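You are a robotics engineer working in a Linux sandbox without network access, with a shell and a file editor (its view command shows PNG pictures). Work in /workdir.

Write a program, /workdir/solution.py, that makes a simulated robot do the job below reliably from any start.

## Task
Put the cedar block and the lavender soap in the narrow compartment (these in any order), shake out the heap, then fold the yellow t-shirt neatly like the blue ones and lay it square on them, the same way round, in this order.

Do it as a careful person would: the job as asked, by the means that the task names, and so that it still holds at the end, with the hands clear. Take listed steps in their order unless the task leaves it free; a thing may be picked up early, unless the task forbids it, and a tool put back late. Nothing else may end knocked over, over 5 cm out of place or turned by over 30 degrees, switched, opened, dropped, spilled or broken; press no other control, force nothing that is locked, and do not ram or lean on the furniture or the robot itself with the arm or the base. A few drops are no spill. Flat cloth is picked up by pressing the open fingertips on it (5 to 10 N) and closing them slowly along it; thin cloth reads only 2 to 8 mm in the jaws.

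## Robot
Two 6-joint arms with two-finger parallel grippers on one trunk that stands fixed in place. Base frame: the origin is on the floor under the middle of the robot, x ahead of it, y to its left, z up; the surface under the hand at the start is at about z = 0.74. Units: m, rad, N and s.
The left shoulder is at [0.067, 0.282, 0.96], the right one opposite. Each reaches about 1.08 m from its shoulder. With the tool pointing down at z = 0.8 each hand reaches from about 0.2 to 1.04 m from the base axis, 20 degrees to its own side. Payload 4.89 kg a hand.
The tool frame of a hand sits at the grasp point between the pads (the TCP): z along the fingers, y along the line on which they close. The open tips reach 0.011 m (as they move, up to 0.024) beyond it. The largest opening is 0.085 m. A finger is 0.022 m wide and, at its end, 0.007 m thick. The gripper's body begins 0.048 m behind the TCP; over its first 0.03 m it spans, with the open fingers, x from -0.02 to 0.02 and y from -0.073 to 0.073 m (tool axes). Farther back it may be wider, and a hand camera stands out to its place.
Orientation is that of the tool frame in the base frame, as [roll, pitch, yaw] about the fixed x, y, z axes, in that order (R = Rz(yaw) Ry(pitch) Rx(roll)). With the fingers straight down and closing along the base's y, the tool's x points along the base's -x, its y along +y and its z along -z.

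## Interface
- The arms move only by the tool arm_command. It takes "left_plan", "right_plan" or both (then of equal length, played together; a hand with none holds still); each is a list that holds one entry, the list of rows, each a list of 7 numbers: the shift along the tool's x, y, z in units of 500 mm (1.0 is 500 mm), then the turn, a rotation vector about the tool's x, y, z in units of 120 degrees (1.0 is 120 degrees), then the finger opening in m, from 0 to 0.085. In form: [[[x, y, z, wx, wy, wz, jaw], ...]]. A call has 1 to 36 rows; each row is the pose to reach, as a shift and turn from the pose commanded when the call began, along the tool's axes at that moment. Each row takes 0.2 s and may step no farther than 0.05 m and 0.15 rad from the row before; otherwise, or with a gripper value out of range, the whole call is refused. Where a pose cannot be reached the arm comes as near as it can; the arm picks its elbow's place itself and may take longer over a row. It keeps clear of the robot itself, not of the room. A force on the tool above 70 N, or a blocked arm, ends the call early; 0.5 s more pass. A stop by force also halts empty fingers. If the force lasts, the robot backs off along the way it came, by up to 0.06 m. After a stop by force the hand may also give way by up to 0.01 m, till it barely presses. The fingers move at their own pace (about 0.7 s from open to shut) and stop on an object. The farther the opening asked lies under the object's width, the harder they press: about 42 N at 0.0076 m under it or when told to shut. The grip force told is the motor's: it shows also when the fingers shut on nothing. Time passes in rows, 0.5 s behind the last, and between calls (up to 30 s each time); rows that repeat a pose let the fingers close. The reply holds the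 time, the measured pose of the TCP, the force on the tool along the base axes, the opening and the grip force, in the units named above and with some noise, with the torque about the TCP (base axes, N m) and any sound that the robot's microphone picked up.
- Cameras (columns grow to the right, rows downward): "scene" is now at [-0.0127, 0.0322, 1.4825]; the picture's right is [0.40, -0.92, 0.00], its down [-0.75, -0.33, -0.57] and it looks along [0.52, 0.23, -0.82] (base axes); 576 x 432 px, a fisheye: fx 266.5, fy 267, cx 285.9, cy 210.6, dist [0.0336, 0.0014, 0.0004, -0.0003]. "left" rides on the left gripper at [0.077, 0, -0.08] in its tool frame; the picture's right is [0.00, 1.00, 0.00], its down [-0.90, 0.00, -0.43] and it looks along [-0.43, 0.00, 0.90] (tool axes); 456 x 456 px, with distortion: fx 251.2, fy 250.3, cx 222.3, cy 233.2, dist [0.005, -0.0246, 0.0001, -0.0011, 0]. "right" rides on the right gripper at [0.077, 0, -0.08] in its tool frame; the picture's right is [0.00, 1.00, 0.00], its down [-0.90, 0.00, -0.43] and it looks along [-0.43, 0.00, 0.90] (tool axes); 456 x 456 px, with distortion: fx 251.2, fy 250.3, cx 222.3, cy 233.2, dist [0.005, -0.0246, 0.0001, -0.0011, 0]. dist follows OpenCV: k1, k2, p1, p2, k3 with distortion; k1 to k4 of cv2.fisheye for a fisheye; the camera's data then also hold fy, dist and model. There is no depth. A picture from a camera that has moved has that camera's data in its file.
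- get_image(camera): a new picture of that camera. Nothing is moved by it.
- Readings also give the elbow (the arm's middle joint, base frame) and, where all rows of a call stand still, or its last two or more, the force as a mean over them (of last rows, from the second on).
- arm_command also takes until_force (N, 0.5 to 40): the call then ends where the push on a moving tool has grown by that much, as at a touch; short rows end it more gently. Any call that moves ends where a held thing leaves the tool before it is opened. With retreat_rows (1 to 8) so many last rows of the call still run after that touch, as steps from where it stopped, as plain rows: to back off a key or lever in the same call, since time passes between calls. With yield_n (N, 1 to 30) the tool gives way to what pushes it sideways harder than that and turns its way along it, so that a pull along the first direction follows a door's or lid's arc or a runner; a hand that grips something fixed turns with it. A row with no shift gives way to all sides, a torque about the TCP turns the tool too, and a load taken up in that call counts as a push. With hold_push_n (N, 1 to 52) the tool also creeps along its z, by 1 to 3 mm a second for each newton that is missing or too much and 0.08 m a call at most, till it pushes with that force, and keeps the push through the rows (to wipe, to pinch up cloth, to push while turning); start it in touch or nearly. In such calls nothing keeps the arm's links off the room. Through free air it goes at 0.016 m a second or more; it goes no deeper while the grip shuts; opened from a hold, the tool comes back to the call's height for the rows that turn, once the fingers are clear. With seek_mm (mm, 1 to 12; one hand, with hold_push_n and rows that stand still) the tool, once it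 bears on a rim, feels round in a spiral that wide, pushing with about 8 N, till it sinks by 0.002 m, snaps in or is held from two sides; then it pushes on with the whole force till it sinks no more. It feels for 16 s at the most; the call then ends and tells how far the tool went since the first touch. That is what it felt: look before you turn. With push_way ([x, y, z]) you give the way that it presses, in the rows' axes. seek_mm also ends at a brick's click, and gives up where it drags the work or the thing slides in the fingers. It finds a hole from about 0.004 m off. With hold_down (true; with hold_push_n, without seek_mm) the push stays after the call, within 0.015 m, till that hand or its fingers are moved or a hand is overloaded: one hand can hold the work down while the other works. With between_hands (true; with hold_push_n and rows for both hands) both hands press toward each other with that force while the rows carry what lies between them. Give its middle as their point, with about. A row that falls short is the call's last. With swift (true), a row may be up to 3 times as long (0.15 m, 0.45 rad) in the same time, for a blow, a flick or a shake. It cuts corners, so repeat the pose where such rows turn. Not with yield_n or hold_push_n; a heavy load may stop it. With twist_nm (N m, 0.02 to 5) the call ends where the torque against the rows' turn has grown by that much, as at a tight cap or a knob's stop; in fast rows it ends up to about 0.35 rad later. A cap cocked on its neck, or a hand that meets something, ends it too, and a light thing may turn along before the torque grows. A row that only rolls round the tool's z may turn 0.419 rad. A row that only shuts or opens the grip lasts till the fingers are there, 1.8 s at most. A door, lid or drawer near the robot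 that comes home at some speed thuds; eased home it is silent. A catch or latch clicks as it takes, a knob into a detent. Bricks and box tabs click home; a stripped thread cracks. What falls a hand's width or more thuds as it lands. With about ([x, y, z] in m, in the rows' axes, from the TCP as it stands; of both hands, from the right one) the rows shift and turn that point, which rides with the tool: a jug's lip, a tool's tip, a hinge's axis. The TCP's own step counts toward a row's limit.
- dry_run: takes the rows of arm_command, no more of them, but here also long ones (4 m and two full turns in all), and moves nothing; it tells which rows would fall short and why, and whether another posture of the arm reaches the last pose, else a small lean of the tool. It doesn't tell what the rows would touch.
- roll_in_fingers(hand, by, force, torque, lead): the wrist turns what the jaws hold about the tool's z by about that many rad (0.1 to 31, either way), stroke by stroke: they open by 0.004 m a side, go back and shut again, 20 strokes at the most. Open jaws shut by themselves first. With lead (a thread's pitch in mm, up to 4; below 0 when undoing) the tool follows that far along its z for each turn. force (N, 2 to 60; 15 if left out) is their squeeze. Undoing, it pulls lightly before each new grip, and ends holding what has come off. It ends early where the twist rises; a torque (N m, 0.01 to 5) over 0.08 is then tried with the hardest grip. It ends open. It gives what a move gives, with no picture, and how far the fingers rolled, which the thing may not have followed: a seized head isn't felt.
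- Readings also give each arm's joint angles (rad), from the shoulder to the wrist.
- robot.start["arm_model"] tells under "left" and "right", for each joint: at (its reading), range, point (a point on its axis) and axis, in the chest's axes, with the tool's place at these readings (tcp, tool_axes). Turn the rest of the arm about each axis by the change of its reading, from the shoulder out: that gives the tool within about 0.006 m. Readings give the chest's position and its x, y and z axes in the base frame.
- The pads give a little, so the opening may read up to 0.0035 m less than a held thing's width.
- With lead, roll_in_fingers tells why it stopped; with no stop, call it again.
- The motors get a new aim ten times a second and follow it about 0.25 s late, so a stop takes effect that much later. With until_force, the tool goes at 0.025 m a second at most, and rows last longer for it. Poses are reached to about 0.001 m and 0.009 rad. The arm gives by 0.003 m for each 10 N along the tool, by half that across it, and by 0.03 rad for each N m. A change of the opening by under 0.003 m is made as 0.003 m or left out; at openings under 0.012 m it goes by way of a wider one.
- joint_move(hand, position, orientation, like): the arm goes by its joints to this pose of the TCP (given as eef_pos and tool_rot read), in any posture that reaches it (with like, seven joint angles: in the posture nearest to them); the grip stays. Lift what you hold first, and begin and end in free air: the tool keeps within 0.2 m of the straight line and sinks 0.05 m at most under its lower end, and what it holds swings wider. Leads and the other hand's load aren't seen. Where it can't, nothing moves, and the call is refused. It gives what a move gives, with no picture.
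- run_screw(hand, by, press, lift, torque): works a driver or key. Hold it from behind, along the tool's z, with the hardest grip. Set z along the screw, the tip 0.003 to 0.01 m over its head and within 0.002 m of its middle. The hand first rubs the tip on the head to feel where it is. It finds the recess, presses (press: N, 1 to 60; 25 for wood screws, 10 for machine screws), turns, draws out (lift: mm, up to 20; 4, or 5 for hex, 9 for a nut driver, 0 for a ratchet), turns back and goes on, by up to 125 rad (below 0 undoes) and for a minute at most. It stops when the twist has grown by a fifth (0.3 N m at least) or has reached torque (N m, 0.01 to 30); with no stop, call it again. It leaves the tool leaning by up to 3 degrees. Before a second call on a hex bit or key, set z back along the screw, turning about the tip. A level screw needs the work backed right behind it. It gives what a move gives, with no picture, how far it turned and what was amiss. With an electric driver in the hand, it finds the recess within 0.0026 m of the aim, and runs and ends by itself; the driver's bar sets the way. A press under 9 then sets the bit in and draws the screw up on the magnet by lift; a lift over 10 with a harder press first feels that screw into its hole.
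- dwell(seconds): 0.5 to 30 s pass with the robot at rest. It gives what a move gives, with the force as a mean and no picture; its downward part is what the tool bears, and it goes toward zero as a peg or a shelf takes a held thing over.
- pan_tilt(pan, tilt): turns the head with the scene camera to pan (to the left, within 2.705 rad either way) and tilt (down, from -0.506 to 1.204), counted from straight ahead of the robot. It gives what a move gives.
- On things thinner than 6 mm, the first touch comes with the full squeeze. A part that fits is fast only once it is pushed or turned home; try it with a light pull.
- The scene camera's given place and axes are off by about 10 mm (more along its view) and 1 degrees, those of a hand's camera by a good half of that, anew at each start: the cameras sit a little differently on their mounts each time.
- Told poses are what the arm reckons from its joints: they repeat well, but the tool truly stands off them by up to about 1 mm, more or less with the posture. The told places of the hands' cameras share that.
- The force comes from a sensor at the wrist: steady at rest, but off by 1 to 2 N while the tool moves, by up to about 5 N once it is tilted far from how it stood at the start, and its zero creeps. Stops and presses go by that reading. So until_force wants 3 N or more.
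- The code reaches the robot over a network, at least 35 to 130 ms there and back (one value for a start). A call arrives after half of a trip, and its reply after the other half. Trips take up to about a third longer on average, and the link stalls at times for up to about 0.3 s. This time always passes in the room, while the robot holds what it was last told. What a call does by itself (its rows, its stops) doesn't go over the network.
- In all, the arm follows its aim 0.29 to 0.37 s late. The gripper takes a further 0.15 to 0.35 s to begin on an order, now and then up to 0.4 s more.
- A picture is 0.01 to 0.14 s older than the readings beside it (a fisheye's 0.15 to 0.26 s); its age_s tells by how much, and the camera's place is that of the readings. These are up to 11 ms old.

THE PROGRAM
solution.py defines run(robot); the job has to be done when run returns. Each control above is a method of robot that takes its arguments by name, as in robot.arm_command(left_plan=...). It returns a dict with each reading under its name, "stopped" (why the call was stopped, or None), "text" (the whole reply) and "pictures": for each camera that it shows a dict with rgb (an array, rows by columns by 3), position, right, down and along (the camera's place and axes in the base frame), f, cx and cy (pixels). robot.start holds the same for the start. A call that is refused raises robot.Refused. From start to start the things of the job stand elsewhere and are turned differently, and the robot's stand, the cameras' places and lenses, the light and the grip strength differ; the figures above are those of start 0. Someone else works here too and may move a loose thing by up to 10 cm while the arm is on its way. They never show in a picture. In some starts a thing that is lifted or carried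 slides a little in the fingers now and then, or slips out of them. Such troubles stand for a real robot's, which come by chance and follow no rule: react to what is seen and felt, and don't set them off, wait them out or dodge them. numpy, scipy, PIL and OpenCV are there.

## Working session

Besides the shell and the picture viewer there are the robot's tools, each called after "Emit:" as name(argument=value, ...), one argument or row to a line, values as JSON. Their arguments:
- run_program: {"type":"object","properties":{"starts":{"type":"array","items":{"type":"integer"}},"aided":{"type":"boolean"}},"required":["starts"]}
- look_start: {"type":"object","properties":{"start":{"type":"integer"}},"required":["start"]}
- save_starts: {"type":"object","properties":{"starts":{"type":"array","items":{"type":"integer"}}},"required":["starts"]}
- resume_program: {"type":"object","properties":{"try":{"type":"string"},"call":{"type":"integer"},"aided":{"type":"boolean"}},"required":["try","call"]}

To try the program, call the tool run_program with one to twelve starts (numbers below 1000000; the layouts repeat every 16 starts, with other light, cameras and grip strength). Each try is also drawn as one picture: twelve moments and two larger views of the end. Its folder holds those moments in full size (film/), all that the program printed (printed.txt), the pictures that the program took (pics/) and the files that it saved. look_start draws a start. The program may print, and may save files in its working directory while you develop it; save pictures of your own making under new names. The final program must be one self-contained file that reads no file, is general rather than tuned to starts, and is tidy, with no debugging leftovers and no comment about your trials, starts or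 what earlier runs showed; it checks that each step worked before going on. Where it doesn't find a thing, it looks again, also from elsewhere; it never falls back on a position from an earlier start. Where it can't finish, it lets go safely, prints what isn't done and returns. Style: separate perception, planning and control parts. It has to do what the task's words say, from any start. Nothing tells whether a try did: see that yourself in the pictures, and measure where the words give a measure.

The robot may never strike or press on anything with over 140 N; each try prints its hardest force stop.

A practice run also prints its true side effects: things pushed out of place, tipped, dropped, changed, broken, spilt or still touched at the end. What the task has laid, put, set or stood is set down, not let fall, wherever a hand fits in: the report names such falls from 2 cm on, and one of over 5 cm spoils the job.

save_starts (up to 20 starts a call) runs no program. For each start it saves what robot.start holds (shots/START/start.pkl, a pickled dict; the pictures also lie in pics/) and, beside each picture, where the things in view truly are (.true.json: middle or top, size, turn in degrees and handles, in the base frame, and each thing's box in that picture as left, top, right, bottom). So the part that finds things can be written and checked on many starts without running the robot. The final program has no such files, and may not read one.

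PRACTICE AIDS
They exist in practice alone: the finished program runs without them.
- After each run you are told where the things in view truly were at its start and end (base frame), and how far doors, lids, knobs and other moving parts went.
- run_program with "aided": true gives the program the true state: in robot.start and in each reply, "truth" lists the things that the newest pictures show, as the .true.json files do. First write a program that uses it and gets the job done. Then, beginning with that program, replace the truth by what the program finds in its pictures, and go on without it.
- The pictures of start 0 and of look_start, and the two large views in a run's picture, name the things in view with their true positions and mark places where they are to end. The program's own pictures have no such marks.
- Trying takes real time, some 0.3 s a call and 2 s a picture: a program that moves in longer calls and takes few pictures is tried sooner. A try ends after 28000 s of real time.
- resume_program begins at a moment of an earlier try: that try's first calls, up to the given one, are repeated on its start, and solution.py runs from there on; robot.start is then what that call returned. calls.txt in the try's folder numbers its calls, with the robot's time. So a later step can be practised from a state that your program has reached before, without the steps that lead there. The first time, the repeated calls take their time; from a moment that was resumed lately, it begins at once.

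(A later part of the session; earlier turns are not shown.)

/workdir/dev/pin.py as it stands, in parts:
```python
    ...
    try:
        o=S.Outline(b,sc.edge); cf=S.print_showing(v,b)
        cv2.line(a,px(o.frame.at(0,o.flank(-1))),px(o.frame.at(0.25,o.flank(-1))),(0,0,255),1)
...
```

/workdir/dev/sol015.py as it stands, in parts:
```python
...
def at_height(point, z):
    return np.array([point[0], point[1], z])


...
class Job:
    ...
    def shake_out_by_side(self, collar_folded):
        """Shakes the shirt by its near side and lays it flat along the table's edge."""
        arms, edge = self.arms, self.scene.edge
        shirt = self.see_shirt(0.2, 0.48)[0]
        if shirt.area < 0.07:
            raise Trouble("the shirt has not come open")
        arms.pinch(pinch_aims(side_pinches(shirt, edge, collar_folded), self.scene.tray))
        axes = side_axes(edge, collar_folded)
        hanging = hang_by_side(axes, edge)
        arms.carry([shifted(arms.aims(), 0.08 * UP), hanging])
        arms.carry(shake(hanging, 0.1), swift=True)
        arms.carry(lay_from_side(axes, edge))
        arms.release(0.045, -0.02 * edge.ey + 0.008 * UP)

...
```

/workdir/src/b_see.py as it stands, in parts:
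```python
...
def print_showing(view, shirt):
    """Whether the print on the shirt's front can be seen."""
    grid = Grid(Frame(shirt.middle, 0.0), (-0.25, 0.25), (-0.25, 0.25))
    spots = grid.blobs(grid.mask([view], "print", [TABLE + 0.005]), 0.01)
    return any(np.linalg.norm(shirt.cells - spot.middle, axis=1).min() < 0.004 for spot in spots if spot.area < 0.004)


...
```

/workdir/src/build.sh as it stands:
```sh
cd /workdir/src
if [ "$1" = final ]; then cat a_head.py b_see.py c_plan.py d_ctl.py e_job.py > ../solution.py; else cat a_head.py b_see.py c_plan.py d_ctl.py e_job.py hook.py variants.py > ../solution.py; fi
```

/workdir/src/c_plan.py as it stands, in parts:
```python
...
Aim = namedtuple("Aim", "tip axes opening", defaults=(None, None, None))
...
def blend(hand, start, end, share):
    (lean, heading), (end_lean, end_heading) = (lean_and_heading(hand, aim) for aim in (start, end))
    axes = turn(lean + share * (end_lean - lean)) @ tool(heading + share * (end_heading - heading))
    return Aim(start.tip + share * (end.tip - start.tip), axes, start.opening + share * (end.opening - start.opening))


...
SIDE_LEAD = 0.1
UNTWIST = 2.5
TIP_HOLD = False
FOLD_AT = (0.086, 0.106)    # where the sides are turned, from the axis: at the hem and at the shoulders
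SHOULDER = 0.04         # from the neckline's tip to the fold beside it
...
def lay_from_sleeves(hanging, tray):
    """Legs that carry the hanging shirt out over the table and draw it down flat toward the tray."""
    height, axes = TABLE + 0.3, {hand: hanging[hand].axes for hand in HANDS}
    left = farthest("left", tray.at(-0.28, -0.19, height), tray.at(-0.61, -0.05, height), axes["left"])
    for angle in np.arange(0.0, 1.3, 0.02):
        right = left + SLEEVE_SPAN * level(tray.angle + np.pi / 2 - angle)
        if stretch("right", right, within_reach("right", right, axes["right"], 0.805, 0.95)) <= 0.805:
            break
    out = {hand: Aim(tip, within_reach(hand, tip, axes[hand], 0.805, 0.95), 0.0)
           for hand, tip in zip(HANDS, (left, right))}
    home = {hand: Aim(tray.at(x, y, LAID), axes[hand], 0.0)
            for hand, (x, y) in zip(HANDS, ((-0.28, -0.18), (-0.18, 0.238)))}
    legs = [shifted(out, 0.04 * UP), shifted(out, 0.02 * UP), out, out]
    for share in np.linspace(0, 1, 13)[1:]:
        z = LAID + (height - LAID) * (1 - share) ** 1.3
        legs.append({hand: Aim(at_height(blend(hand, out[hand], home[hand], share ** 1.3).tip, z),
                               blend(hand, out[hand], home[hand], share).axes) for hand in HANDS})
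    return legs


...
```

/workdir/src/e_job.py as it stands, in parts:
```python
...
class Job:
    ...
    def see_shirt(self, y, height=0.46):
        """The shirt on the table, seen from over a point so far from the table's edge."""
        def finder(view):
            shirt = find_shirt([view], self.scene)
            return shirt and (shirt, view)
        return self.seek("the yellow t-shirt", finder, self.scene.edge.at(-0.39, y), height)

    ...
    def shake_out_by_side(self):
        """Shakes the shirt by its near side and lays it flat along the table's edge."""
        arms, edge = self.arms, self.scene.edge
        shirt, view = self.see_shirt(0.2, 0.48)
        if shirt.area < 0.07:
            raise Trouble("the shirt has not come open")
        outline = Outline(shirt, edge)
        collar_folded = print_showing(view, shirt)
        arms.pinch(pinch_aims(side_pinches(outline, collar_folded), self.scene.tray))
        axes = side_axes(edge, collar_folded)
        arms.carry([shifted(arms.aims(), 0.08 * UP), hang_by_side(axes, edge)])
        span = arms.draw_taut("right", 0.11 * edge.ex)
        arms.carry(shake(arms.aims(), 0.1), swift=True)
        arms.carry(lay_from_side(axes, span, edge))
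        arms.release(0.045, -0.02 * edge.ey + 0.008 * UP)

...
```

View /workdir/pics/s.png

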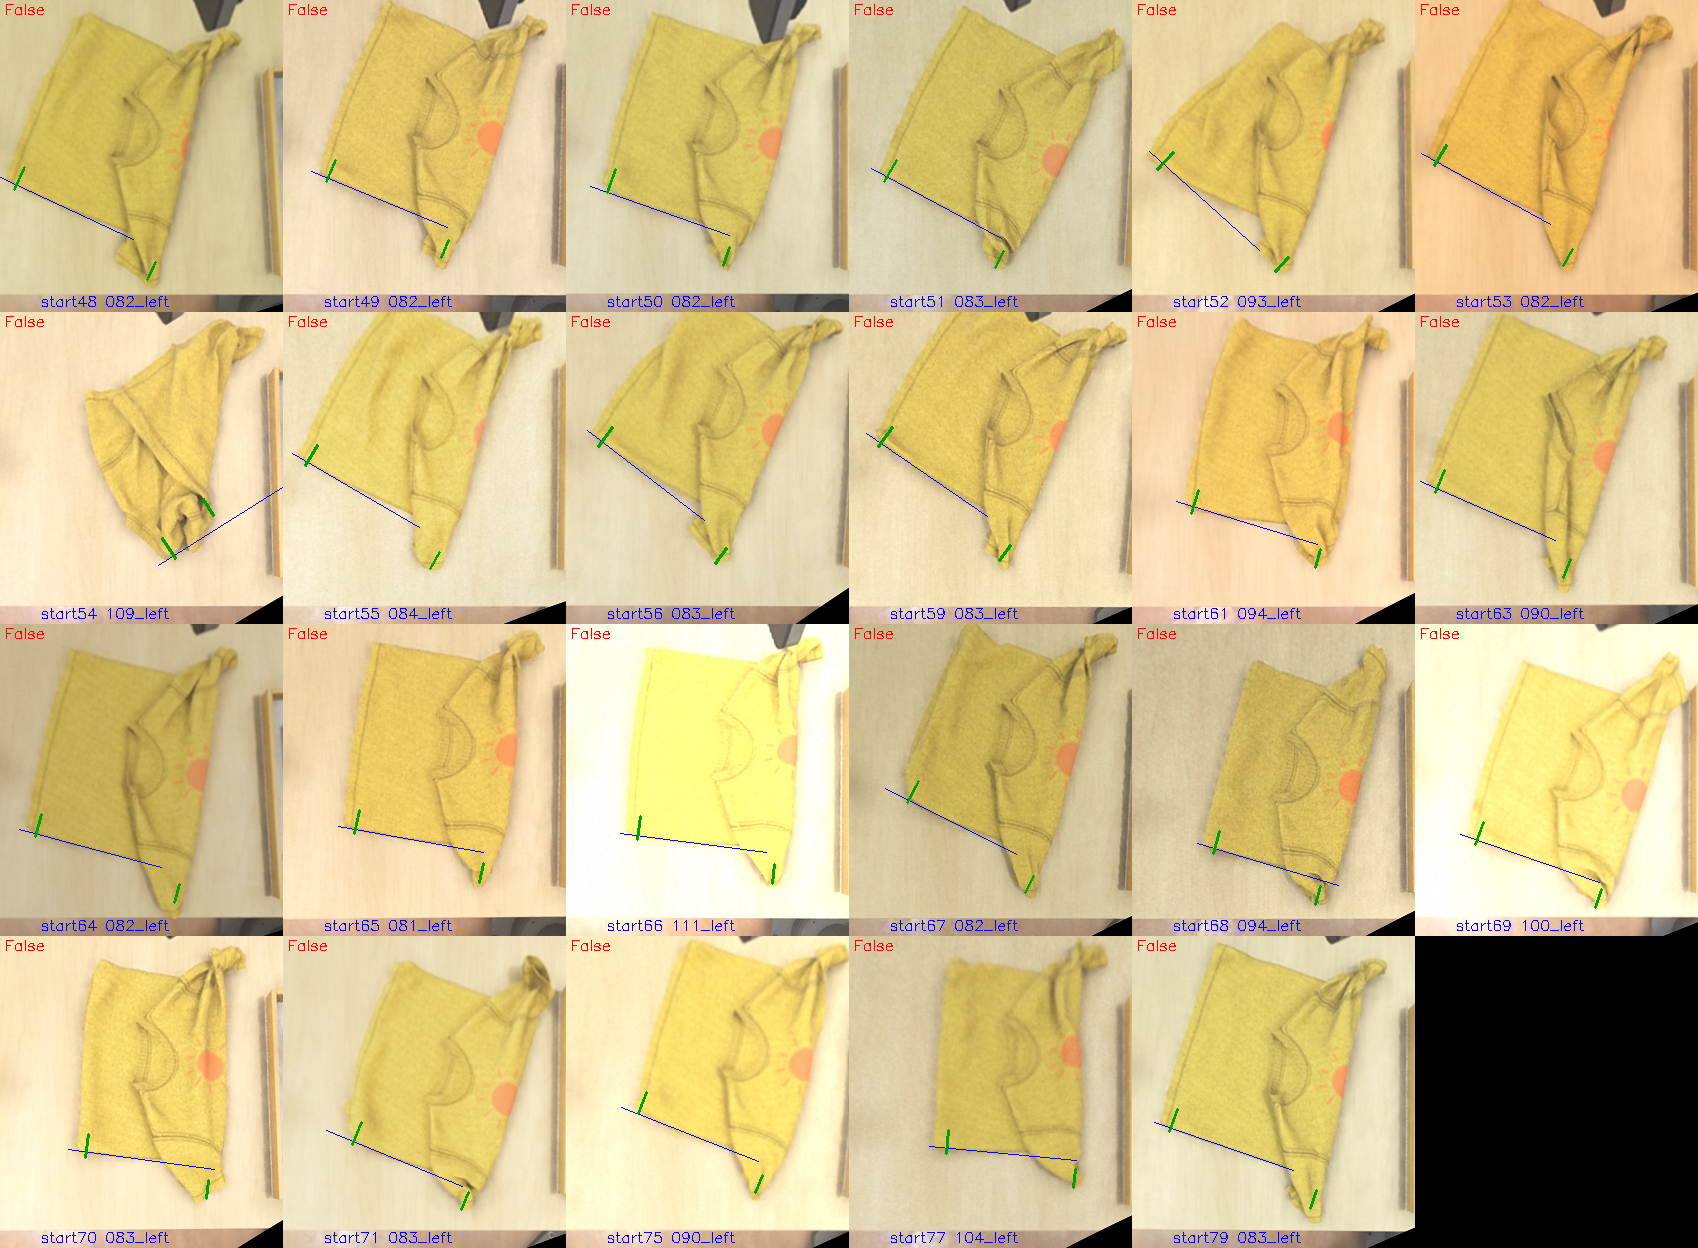

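```bash
cd /workdir/src; python - <<'EOF'
s=open('e_job.py').read()
s=s.replace('''        shirt, view = self.see_shirt(0.2, 0.48)
''','''        shirt = self.see_shirt(0.2, 0.48)[0]
''').replace("collar_folded = print_showing(view, shirt)","collar_folded = outline.length < 0.325")
open('e_job.py','w').write(s)
s=open('c_plan.py').read()
s=s.replace('''        legs.append({hand: Aim(at_height(blend(hand, out[hand], home[hand], share ** 1.3).tip, z),
''','''        swerve = SWERVE * np.sin(np.pi * share ** 2.5) * tray.ey     # ends by drawing the near sleeve clear of the body
        legs.append({hand: Aim(at_height(blend(hand, out[hand], home[hand], share ** 1.3).tip + swerve, z),
''').replace("UNTWIST = 2.5\n","UNTWIST = 2.5\nSWERVE = 0.03\n")
open('c_plan.py','w').write(s)
EOF
bash build.sh; cd ../dev; sed -i 's/cf=S.print_showing(v,b)/cf=o.length<0.325; print(s,round(o.length,3),end="; ")/' pin.py; python pin.py 015; python mock2.py 0 4 8 13 2>&1 | grep -v -E "GRIP" | cut -c1-200
```

```text
64 0.301; 65 0.29; 66 0.297; 67 0.308; 68 0.241; 69 0.284; 70 0.268; 71 0.285; 75 0.288; 77 0.27; 79 0.32;    PINCH left [-0.462  0.219] twist -0.00 tilt 0.00 right [-0.285  0.336] twist 0.00 tilt 0.00
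   PINCH left [-0.474  0.164] twist 0.00 tilt 0.00 right [-0.268  0.078] twist 0.00 tilt 0.00
   PINCH left [-0.549  0.057] twist 0.00 tilt 0.00 right [-0.267  0.069] twist -0.00 tilt 0.00
   PINCH left [-0.575  0.26 ] twist 0.00 tilt 0.00 right [-0.289  0.334] twist -0.00 tilt 0.00
   PINCH left [-0.435  0.195] twist 0.00 tilt 0.00 right [-0.246  0.289] twist 0.00 tilt 0.00
   PINCH left [-0.474  0.164] twist -0.00 tilt 0.00 right [-0.268  0.078] twist 0.00 tilt 0.00
   PINCH left [-0.549  0.057] twist -0.00 tilt 0.00 right [-0.267  0.069] twist 0.00 tilt 0.00
   PINCH left [-0.575  0.26 ] twist -0.40 tilt 0.70 right [-0.289  0.334] twist 0.00 tilt 0.20
   PINCH left [-0.356  0.238] twist 0.00 tilt 0.00 right [-0.171  0.341] twist -0.00 tilt 0.00
   PINCH left [-0.474  0.164] twist 0.00 tilt 0.00 right [-0.268  0.061] twist -0.00 tilt 0.05
   PINCH left [-0.549  0.057] twist -0.00 tilt 0.00 right [-0.264  0.059] twist -0.00 tilt 0.05
   PINCH left [-0.575  0.26 ] twist 0.00 tilt 0.15 right [-0.289  0.344] twist -0.00 tilt 0.20
   PINCH left [-0.392  0.267] twist 0.10 tilt 0.30 right [-0.2    0.347] twist 0.00 tilt 0.00
   PINCH left [-0.474  0.164] twist 0.00 tilt 0.00 right [-0.268  0.061] twist -0.00 tilt 0.00
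   PINCH left [-0.549  0.057] twist 0.00 tilt 0.00 right [-0.267  0.069] twist -0.00 tilt 0.00
   PINCH left [-0.575  0.26 ] twist -0.40 tilt 0.65 right [-0.289  0.334] twist -0.00 tilt 0.20
== 0
excess 9.020562075079397e-17
Edges: [-0.106  0.082 -0.116  0.108]
Done.
  clock 232 calls 110 cpu 11
== 4
excess -0.003999999999999941
Edges: [-0.106  0.082 -0.116  0.108]
Done.
  clock 208 calls 96 cpu 8
== 8
excess -0.003999999999999976
Edges: [-0.106  0.082 -0.116  0.108]
Done.
  clock 212 calls 97 cpu 8
== 13
excess 0.0020000000000000642
Edges: [-0.106  0.082 -0.116  0.108]
Done.
  clock 231 calls 106 cpu 9
```

```bash
cd /workdir/src; sed -i 's/collar_folded = outline.length < 0.325/collar_folded = outline.top(outline.flank(-1) + 0.12) < 0.315/' e_job.py; bash build.sh; cd ../dev; sed -i 's/print(s,round(o.length,3)/print(s,round(o.top(o.flank(-1)+0.12),3)/' pin.py; python pin.py 014 015
```

```text
48 0.279; 49 0.278; 50 0.283; 51 0.284; 52 0.263; 53 0.282; 54 0.182; 55 0.28; 56 0.274; 59 0.29; 61 0.267; 63 0.28; 64 0.287; 65 0.277; 66 0.279; 67 0.277; 68 0.238; 69 0.273; 70 0.252; 71 0.279; 75 0.281; 77 0.247; 79 0.291; 
```

Emit:
run_program(
  starts=[80,81,82,83,84,86,87,88,89,90,92,93],
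  aided=true,
)

```text
start 80: the program ran to its end; ended at 274 s after 130 calls; force stops 0; side effects: none; picture: runs/016_start80/film.png
truly, at the start (base frame, m): cedar block middle [0.618, 0.112, 0.75], turned 67.0 degrees; narrow compartment top [0.392, -0.103, 0.745], turned -132.0 degrees; lavender soap middle [0.545, 0.067, 0.75], turned 77.0 degrees; yellow t-shirt middle [0.794, 0.017, 0.772], its own corners (two of the hem, then the upper outer ends) [[0.736, 0.072, 0.741], [0.792, 0.024, 0.741], [0.755, -0.087, 0.741], [0.812, 0.11, 0.741]], the middle of its top edge [0.834, -0.06, 0.745], 21% lying open; folded blue t-shirt middle [0.514, -0.209, 0.776], turned -131.0 degrees; folded blue t-shirt middle [0.52, -0.217, 0.755], turned -132.0 degrees; wardrobe tray middle [0.493, -0.192, 0.755], turned -132.0 degrees
truly, at the end (base frame, m): cedar block middle [0.428, -0.061, 0.755], turned 49.0 degrees; narrow compartment top [0.392, -0.103, 0.745], turned -132.0 degrees; lavender soap middle [0.354, -0.142, 0.755], turned 49.0 degrees; yellow t-shirt middle [0.747, 0.054, 0.746], its own corners (two of the hem, then the upper outer ends) [[0.75, 0.312, 0.753], [0.996, 0.125, 0.744], [0.871, -0.166, 0.742], [0.506, 0.074, 0.741]], the middle of its top edge [0.716, -0.059, 0.754], 81% lying open; folded blue t-shirt middle [0.514, -0.209, 0.776], turned -131.0 degrees; folded blue t-shirt middle [0.52, -0.217, 0.755], turned -132.0 degrees; wardrobe tray middle [0.493, -0.192, 0.755], turned -132.0 degrees
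Stopped: the shirt does not lie flat. Not done: shake out the heap; fold the t-shirt's sides; lay it folded and square on the pile

start 81: the program ran to its end; ended at 285 s after 142 calls; force stops 0; side effects: none; picture: runs/016_start81/film.png
truly, at the start (base frame, m): cedar block middle [0.611, 0.071, 0.75], turned -70.0 degrees; narrow compartment top [0.366, -0.137, 0.745], turned -136.0 degrees; lavender soap middle [0.49, 0.037, 0.75], turned 25.0 degrees; yellow t-shirt middle [0.725, -0.039, 0.772], its own corners (two of the hem, then the upper outer ends) [[0.666, 0.014, 0.741], [0.723, -0.031, 0.741], [0.69, -0.144, 0.741], [0.74, 0.055, 0.741]], the middle of its top edge [0.768, -0.114, 0.745], 20% lying open; folded blue t-shirt middle [0.478, -0.253, 0.776], turned -136.0 degrees; folded blue t-shirt middle [0.48, -0.262, 0.755], turned -137.0 degrees; wardrobe tray middle [0.459, -0.235, 0.755], turned -136.0 degrees
truly, at the end (base frame, m): cedar block middle [0.407, -0.099, 0.755], turned -137.0 degrees; narrow compartment top [0.366, -0.137, 0.745], turned -136.0 degrees; lavender soap middle [0.326, -0.175, 0.755], turned 43.0 degrees; yellow t-shirt middle [0.469, -0.247, 0.8], its own corners (two of the hem, then the upper outer ends) [[0.521, -0.29, 0.8], [0.498, -0.319, 0.794], [0.455, -0.346, 0.798], [0.547, -0.271, 0.797]], the middle of its top edge [0.548, -0.323, 0.788], 28% lying open; folded blue t-shirt middle [0.478, -0.253, 0.776], turned -136.0 degrees; folded blue t-shirt middle [0.48, -0.262, 0.755], turned -137.0 degrees; wardrobe tray middle [0.459, -0.235, 0.755], turned -136.0 degrees
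Trying again: the fingers did not close on the cedar block alone
excess 0.0020000000000000642
Edges: [-0.09   0.092 -0.118  0.108]
Done.

start 82: the program ran to its end; ended at 297 s after 153 calls; force stops 0; side effects: none; picture: runs/016_start82/film.png
truly, at the start (base frame, m): cedar block middle [0.54, 0.027, 0.75], turned 78.0 degrees; narrow compartment top [0.357, -0.138, 0.745], turned -135.0 degrees; lavender soap middle [0.449, 0.035, 0.75], turned -147.0 degrees; yellow t-shirt middle [0.727, -0.076, 0.772], its own corners (two of the hem, then the upper outer ends) [[0.655, -0.043, 0.741], [0.723, -0.07, 0.741], [0.725, -0.187, 0.741], [0.714, 0.017, 0.741]], the middle of its top edge [0.79, -0.135, 0.745], 21% lying open; folded blue t-shirt middle [0.473, -0.251, 0.776], turned -134.0 degrees; folded blue t-shirt middle [0.475, -0.259, 0.755], turned -136.0 degrees; battery pack middle [0.972, -0.454, 0.807], turned -42.0 degrees; wardrobe tray middle [0.453, -0.233, 0.755], turned -135.0 degrees; cotton rag middle [0.99, -0.566, 0.783], its own corners [[0.979, -0.647, 0.779], [0.984, -0.644, 0.782], [0.984, -0.643, 0.784], [0.977, -0.643, 0.785]], 26% lying open
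truly, at the end (base frame, m): cedar block middle [0.395, -0.097, 0.755], turned 46.0 degrees; narrow compartment top [0.357, -0.138, 0.745], turned -135.0 degrees; lavender soap middle [0.317, -0.175, 0.755], turned -135.0 degrees; yellow t-shirt middle [0.464, -0.244, 0.802], its own corners (two of the hem, then the upper outer ends) [[0.523, -0.283, 0.795], [0.494, -0.311, 0.795], [0.452, -0.309, 0.8], [0.505, -0.237, 0.797]], the middle of its top edge [0.546, -0.323, 0.788], 28% lying open; folded blue t-shirt middle [0.473, -0.251, 0.776], turned -134.0 degrees; folded blue t-shirt middle [0.475, -0.259, 0.755], turned -136.0 degrees; wardrobe tray middle [0.453, -0.233, 0.755], turned -135.0 degrees
truly, parts that move: cordless stapler trigger slides from 0 (shut) to 7 (open) mm: -0 at the start, -0 to -0 on the way, -0 at the end
Trying again: the lavender soap has moved
excess 0.0020000000000000642
Edges: [-0.094  0.098 -0.114  0.118]
Done.

start 83: the program ran to its end; ended at 390 s after 178 calls; force stops 0; side effects: none; picture: runs/016_start83/film.png
truly, at the start (base frame, m): cedar block middle [0.67, 0.175, 0.75], turned -63.0 degrees; narrow compartment top [0.472, -0.02, 0.745], turned -138.0 degrees; lavender soap middle [0.629, 0.1, 0.75], turned -24.0 degrees; yellow t-shirt middle [0.858, 0.056, 0.772], its own corners (two of the hem, then the upper outer ends) [[0.782, 0.081, 0.741], [0.853, 0.062, 0.741], [0.867, -0.054, 0.741], [0.835, 0.148, 0.741]], the middle of its top edge [0.927, 0.004, 0.745], 21% lying open; folded blue t-shirt middle [0.582, -0.139, 0.776], turned -137.0 degrees; folded blue t-shirt middle [0.582, -0.149, 0.755], turned -139.0 degrees; wardrobe tray middle [0.563, -0.12, 0.755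], turned -138.0 degrees
truly, at the end (base frame, m): cedar block middle [0.513, 0.019, 0.755], turned -137.0 degrees; narrow compartment top [0.472, -0.02, 0.745], turned -138.0 degrees; lavender soap middle [0.433, -0.056, 0.755], turned 42.0 degrees; yellow t-shirt middle [0.567, -0.125, 0.798], its own corners (two of the hem, then the upper outer ends) [[0.64, -0.148, 0.796], [0.525, -0.232, 0.758], [0.528, -0.212, 0.794], [0.643, -0.107, 0.804]], the middle of its top edge [0.669, -0.212, 0.788], 33% lying open; folded blue t-shirt middle [0.582, -0.139, 0.776], turned -137.0 degrees
excess -0.019999999999999955
Edges: [-0.094  0.114 -0.124  0.12 ]
Done.

start 84: the program ran to its end; ended at 309 s after 152 calls; force stops 0; side effects: none; picture: runs/016_start84/film.png
truly, at the start (base frame, m): cedar block middle [0.781, 0.162, 0.75], turned -173.0 degrees; narrow compartment top [0.539, -0.03, 0.745], turned -134.0 degrees; lavender soap middle [0.656, 0.116, 0.75], turned -107.0 degrees; yellow t-shirt middle [0.897, 0.095, 0.772], its own corners (two of the hem, then the upper outer ends) [[0.847, 0.156, 0.741], [0.896, 0.103, 0.741], [0.847, -0.003, 0.741], [0.927, 0.185, 0.741]], the middle of its top edge [0.929, 0.014, 0.745], 21% lying open; folded blue t-shirt middle [0.656, -0.142, 0.776], turned -134.0 degrees; folded blue t-shirt middle [0.659, -0.151, 0.755], turned -135.0 degrees; wardrobe tray middle [0.636, -0.125, 0.755], turned -134.0 degrees
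truly, at the end (base frame, m): cedar block middle [0.575, 0.011, 0.755], turned -134.0 degrees; narrow compartment top [0.539, -0.03, 0.745], turned -134.0 degrees; lavender soap middle [0.499, -0.068, 0.755], turned -134.0 degrees; yellow t-shirt middle [0.65, -0.136, 0.8], its own corners (two of the hem, then the upper outer ends) [[0.72, -0.159, 0.794], [0.675, -0.203, 0.799], [0.673, -0.184, 0.799], [0.722, -0.12, 0.802]], the middle of its top edge [0.734, -0.205, 0.788], 29% lying open
Trying again: stopped in row 13 (left hand): the held thing left the tool; the commanded pose is now the measured one
excess 0.016000000000000056
Edges: [-0.102  0.096 -0.112  0.118]
Done.

start 86: the program ran to its end; ended at 271 s after 131 calls; force stops 0; side effects: none; picture: runs/016_start86/film.png
truly, at the start (base frame, m): cedar block middle [0.724, 0.251, 0.75], turned -46.0 degrees; narrow compartment top [0.479, 0.038, 0.745], turned -133.0 degrees; lavender soap middle [0.649, 0.198, 0.75], turned 57.0 degrees; yellow t-shirt middle [0.884, 0.127, 0.772], its own corners (two of the hem, then the upper outer ends) [[0.848, 0.198, 0.741], [0.884, 0.134, 0.741], [0.813, 0.042, 0.741], [0.933, 0.208, 0.741]], the middle of its top edge [0.896, 0.041, 0.745], 21% lying open; folded blue t-shirt middle [0.597, -0.072, 0.776], turned -133.0 degrees; folded blue t-shirt middle [0.602, -0.081, 0.755], turned -134.0 degrees; wardrobe tray middle [0.577, -0.055, 0.755], turned -133.0 degrees
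truly, at the end (base frame, m): cedar block middle [0.515, 0.079, 0.755], turned -133.0 degrees; narrow compartment top [0.479, 0.038, 0.745], turned -133.0 degrees; lavender soap middle [0.44, 0.001, 0.755], turned 47.0 degrees; yellow t-shirt middle [0.591, -0.071, 0.8], its own corners (two of the hem, then the upper outer ends) [[0.659, -0.092, 0.794], [0.602, -0.142, 0.795], [0.613, -0.149, 0.798], [0.673, -0.052, 0.801]], the middle of its top edge [0.68, -0.148, 0.788], 31% lying open
excess 0.0060000000000000955
Edges: [-0.098  0.104 -0.116  0.128]
Done.

start 87: the program ran to its end; ended at 398 s after 189 calls; force stops 0; side effects: none; picture: runs/016_start87/film.png
truly, at the start (base frame, m): cedar block middle [0.658, 0.112, 0.75], turned -138.0 degrees; narrow compartment top [0.474, -0.116, 0.745], turned -136.0 degrees; lavender soap middle [0.56, 0.048, 0.75], turned 157.0 degrees; yellow t-shirt middle [0.84, -0.05, 0.772], its own corners (two of the hem, then the upper outer ends) [[0.797, 0.016, 0.741], [0.839, -0.043, 0.741], [0.778, -0.142, 0.741], [0.88, 0.035, 0.741]], the middle of its top edge [0.861, -0.134, 0.745], 21% lying open; folded blue t-shirt middle [0.589, -0.23, 0.776], turned -135.0 degrees; folded blue t-shirt middle [0.591, -0.239, 0.755], turned -136.0 degrees; wardrobe tray middle [0.569, -0.212, 0.755], turned -136.0 degrees
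truly, at the end (base frame, m): cedar block middle [0.513, -0.076, 0.755], turned -135.0 degrees; narrow compartment top [0.474, -0.116, 0.745], turned -136.0 degrees; lavender soap middle [0.435, -0.153, 0.755], turned -136.0 degrees; yellow t-shirt middle [0.589, -0.22, 0.798], its own corners (two of the hem, then the upper outer ends) [[0.676, -0.224, 0.795], [0.596, -0.302, 0.793], [0.62, -0.287, 0.789], [0.579, -0.27, 0.816]], the middle of its top edge [0.677, -0.3, 0.788], 31% lying open; folded blue t-shirt middle [0.589, -0.23, 0.776], turned -135.0 degrees; folded blue t-shirt middle [0.591, -0.239, 0.755], turned -136.0 degrees; wardrobe tray middle [0.569, -0.212, 0.755], turned -136.0 degrees
Trying again: the fingers did not close on the lavender soap alone
excess -0.007999999999999972
Edges: [-0.112  0.092 -0.11   0.124]
Done.

start 88: the program ran to its end; ended at 163 s after 86 calls; force stops 0; side effects: none; picture: runs/016_start88/film.png
truly, at the start (base frame, m): cedar block middle [0.68, 0.296, 0.75], turned 78.0 degrees; narrow compartment top [0.462, 0.085, 0.745], turned -139.0 degrees; lavender soap middle [0.593, 0.216, 0.75], turned 6.0 degrees; yellow t-shirt middle [0.792, 0.139, 0.772], its own corners (two of the hem, then the upper outer ends) [[0.737, 0.197, 0.741], [0.79, 0.146, 0.741], [0.748, 0.037, 0.741], [0.815, 0.23, 0.741]], the middle of its top edge [0.828, 0.06, 0.745], 21% lying open; folded blue t-shirt middle [0.569, -0.036, 0.776], turned -138.0 degrees; folded blue t-shirt middle [0.569, -0.046, 0.755], turned -139.0 degrees; wardrobe tray middle [0.55, -0.017, 0.755], turned -139.0 degrees
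truly, at the end (base frame, m): cedar block middle [0.501, 0.123, 0.755], turned 41.0 degrees; narrow compartment top [0.462, 0.085, 0.745], turned -139.0 degrees; lavender soap middle [0.419, 0.049, 0.755], turned 41.0 degrees; yellow t-shirt middle [0.833, 0.142, 0.748], its own corners (two of the hem, then the upper outer ends) [[0.863, 0.322, 0.742], [1.029, 0.079, 0.741], [0.839, -0.078, 0.749], [0.675, 0.316, 0.752]], the middle of its top edge [0.862, 0.159, 0.746], 57% lying open; wardrobe tray middle [0.55, -0.017, 0.755], turned -139.0 degrees; folded blue t-shirt middle [0.569, -0.036, 0.776], turned -138.0 degrees; folded blue t-shirt middle [0.569, -0.046, 0.755], turned -139.0 degrees
Trying again: a hand did not get to its place
Trying again: a hand did not get to its place
Trying again: a hand did not get to its place
Trying again: a hand did not get to its place
Stopped: a hand did not get to its place. Not done: shake out the heap; fold the t-shirt's sides; lay it folded and square on the pile

start 89: the program ran to its end; ended at 313 s after 152 calls; force stops 0; side effects: none; picture: runs/016_start89/film.png
truly, at the start (base frame, m): cedar block middle [0.69, 0.293, 0.75], turned 8.0 degrees; narrow compartment top [0.472, 0.056, 0.745], turned -137.0 degrees; lavender soap middle [0.592, 0.23, 0.75], turned 159.0 degrees; yellow t-shirt middle [0.837, 0.136, 0.772], its own corners (two of the hem, then the upper outer ends) [[0.769, 0.177, 0.741], [0.834, 0.142, 0.741], [0.822, 0.026, 0.741], [0.836, 0.23, 0.741]], the middle of its top edge [0.893, 0.069, 0.745], 21% lying open; folded blue t-shirt middle [0.583, -0.061, 0.776], turned -137.0 degrees; folded blue t-shirt middle [0.584, -0.071, 0.755], turned -138.0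 degrees; wardrobe tray middle [0.564, -0.043, 0.755], turned -137.0 degrees
truly, at the end (base frame, m): cedar block middle [0.514, 0.092, 0.755], turned 43.0 degrees; narrow compartment top [0.472, 0.056, 0.745], turned -137.0 degrees; lavender soap middle [0.432, 0.019, 0.755], turned -137.0 degrees; yellow t-shirt middle [0.581, -0.062, 0.799], its own corners (two of the hem, then the upper outer ends) [[0.633, -0.104, 0.794], [0.598, -0.127, 0.795], [0.59, -0.116, 0.803], [0.648, -0.07, 0.803]], the middle of its top edge [0.671, -0.139, 0.786], 31% lying open
Trying again: a hand did not get to its place
excess 0.0020000000000000226
Edges: [-0.1    0.108 -0.112  0.116]
Done.

start 90: the program ran to its end; ended at 306 s after 144 calls; force stops 0; side effects: none; picture: runs/016_start90/film.png
truly, at the start (base frame, m): cedar block middle [0.574, 0.211, 0.75], turned -140.0 degrees; narrow compartment top [0.392, -0.032, 0.745], turned -135.0 degrees; lavender soap middle [0.521, 0.105, 0.75], turned -100.0 degrees; yellow t-shirt middle [0.773, 0.071, 0.772], its own corners (two of the hem, then the upper outer ends) [[0.74, 0.143, 0.741], [0.774, 0.079, 0.741], [0.7, -0.011, 0.741], [0.825, 0.151, 0.741]], the middle of its top edge [0.783, -0.015, 0.745], 21% lying open; folded blue t-shirt middle [0.508, -0.145, 0.776], turned -134.0 degrees; folded blue t-shirt middle [0.51, -0.153, 0.755], turned -136.0 degrees; wardrobe tray middle [0.488, -0.127, 0.755], turned -135.0 degrees
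truly, at the end (base frame, m): cedar block middle [0.431, 0.008, 0.755], turned -135.0 degrees; narrow compartment top [0.392, -0.032, 0.745], turned -135.0 degrees; lavender soap middle [0.352, -0.069, 0.755], turned -135.0 degrees; yellow t-shirt middle [0.761, 0.137, 0.748], its own corners (two of the hem, then the upper outer ends) [[0.994, 0.182, 0.752], [0.794, 0.377, 0.742], [0.549, 0.179, 0.743], [0.868, -0.014, 0.744]], the middle of its top edge [0.706, -0.006, 0.742], 75% lying open; folded blue t-shirt middle [0.508, -0.145, 0.776], turned -134.0 degrees; folded blue t-shirt middle [0.51, -0.153, 0.755], turned -136.0 degrees
Trying again: stopped in row 5 (left hand): the held thing left the tool; the commanded pose is now the measured one
Stopped: the shirt does not lie flat. Not done: shake out the heap; fold the t-shirt's sides; lay it folded and square on the pile

start 92: the program ran to its end; ended at 283 s after 144 calls; force stops 0; side effects: none; picture: runs/016_start92/film.png
truly, at the start (base frame, m): cedar block middle [0.685, 0.204, 0.75], turned 25.0 degrees; narrow compartment top [0.493, -0.027, 0.745], turned -135.0 degrees; lavender soap middle [0.637, 0.126, 0.75], turned -124.0 degrees; yellow t-shirt middle [0.832, 0.056, 0.772], its own corners (two of the hem, then the upper outer ends) [[0.772, 0.108, 0.741], [0.829, 0.063, 0.741], [0.798, -0.05, 0.741], [0.846, 0.149, 0.741]], the middle of its top edge [0.876, -0.019, 0.745], 20% lying open; folded blue t-shirt middle [0.608, -0.14, 0.776], turned -135.0 degrees; folded blue t-shirt middle [0.61, -0.149, 0.755], turned -136.0 degrees; wardrobe tray middle [0.588, -0.123, 0.755], turned -135.0 degrees
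truly, at the end (base frame, m): cedar block middle [0.532, 0.013, 0.755], turned 45.0 degrees; narrow compartment top [0.493, -0.027, 0.745], turned -135.0 degrees; lavender soap middle [0.454, -0.065, 0.755], turned -135.0 degrees; yellow t-shirt middle [0.604, -0.133, 0.799], its own corners (two of the hem, then the upper outer ends) [[0.702, -0.133, 0.795], [0.62, -0.207, 0.795], [0.629, -0.176, 0.791], [0.661, -0.14, 0.799]], the middle of its top edge [0.683, -0.223, 0.788], 31% lying open
Trying again: stopped in row 12 (left hand): the held thing left the tool; the commanded pose is now the measured one
excess 0.012000000000000045
Edges: [-0.11   0.096 -0.116  0.124]
Done.

start 93: the program ran to its end; ended at 373 s after 172 calls; force stops 0; side effects: none; picture: runs/016_start93/film.png
truly, at the start (base frame, m): cedar block middle [0.709, 0.156, 0.75], turned 170.0 degrees; narrow compartment top [0.534, -0.032, 0.745], turned -135.0 degrees; lavender soap middle [0.656, 0.097, 0.75], turned 45.0 degrees; yellow t-shirt middle [0.91, 0.015, 0.772], its own corners (two of the hem, then the upper outer ends) [[0.865, 0.08, 0.741], [0.91, 0.023, 0.741], [0.852, -0.079, 0.741], [0.948, 0.102, 0.741]], the middle of its top edge [0.935, -0.068, 0.745], 21% lying open; folded blue t-shirt middle [0.649, -0.145, 0.776], turned -134.0 degrees; folded blue t-shirt middle [0.652, -0.153, 0.755], turned -136.0 degrees; wardrobe tray middle [0.629, -0.127, 0.755], turned -135.0 degrees
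truly, at the end (base frame, m): cedar block middle [0.572, 0.01, 0.755], turned -135.0 degrees; narrow compartment top [0.534, -0.032, 0.745], turned -135.0 degrees; lavender soap middle [0.496, -0.069, 0.755], turned 45.0 degrees; yellow t-shirt middle [0.641, -0.131, 0.8], its own corners (two of the hem, then the upper outer ends) [[0.704, -0.17, 0.795], [0.676, -0.193, 0.796], [0.632, -0.195, 0.802], [0.71, -0.122, 0.795]], the middle of its top edge [0.725, -0.21, 0.788], 28% lying open
excess -0.003999999999999872
Edges: [-0.094  0.096 -0.12   0.11 ]
Done.
```

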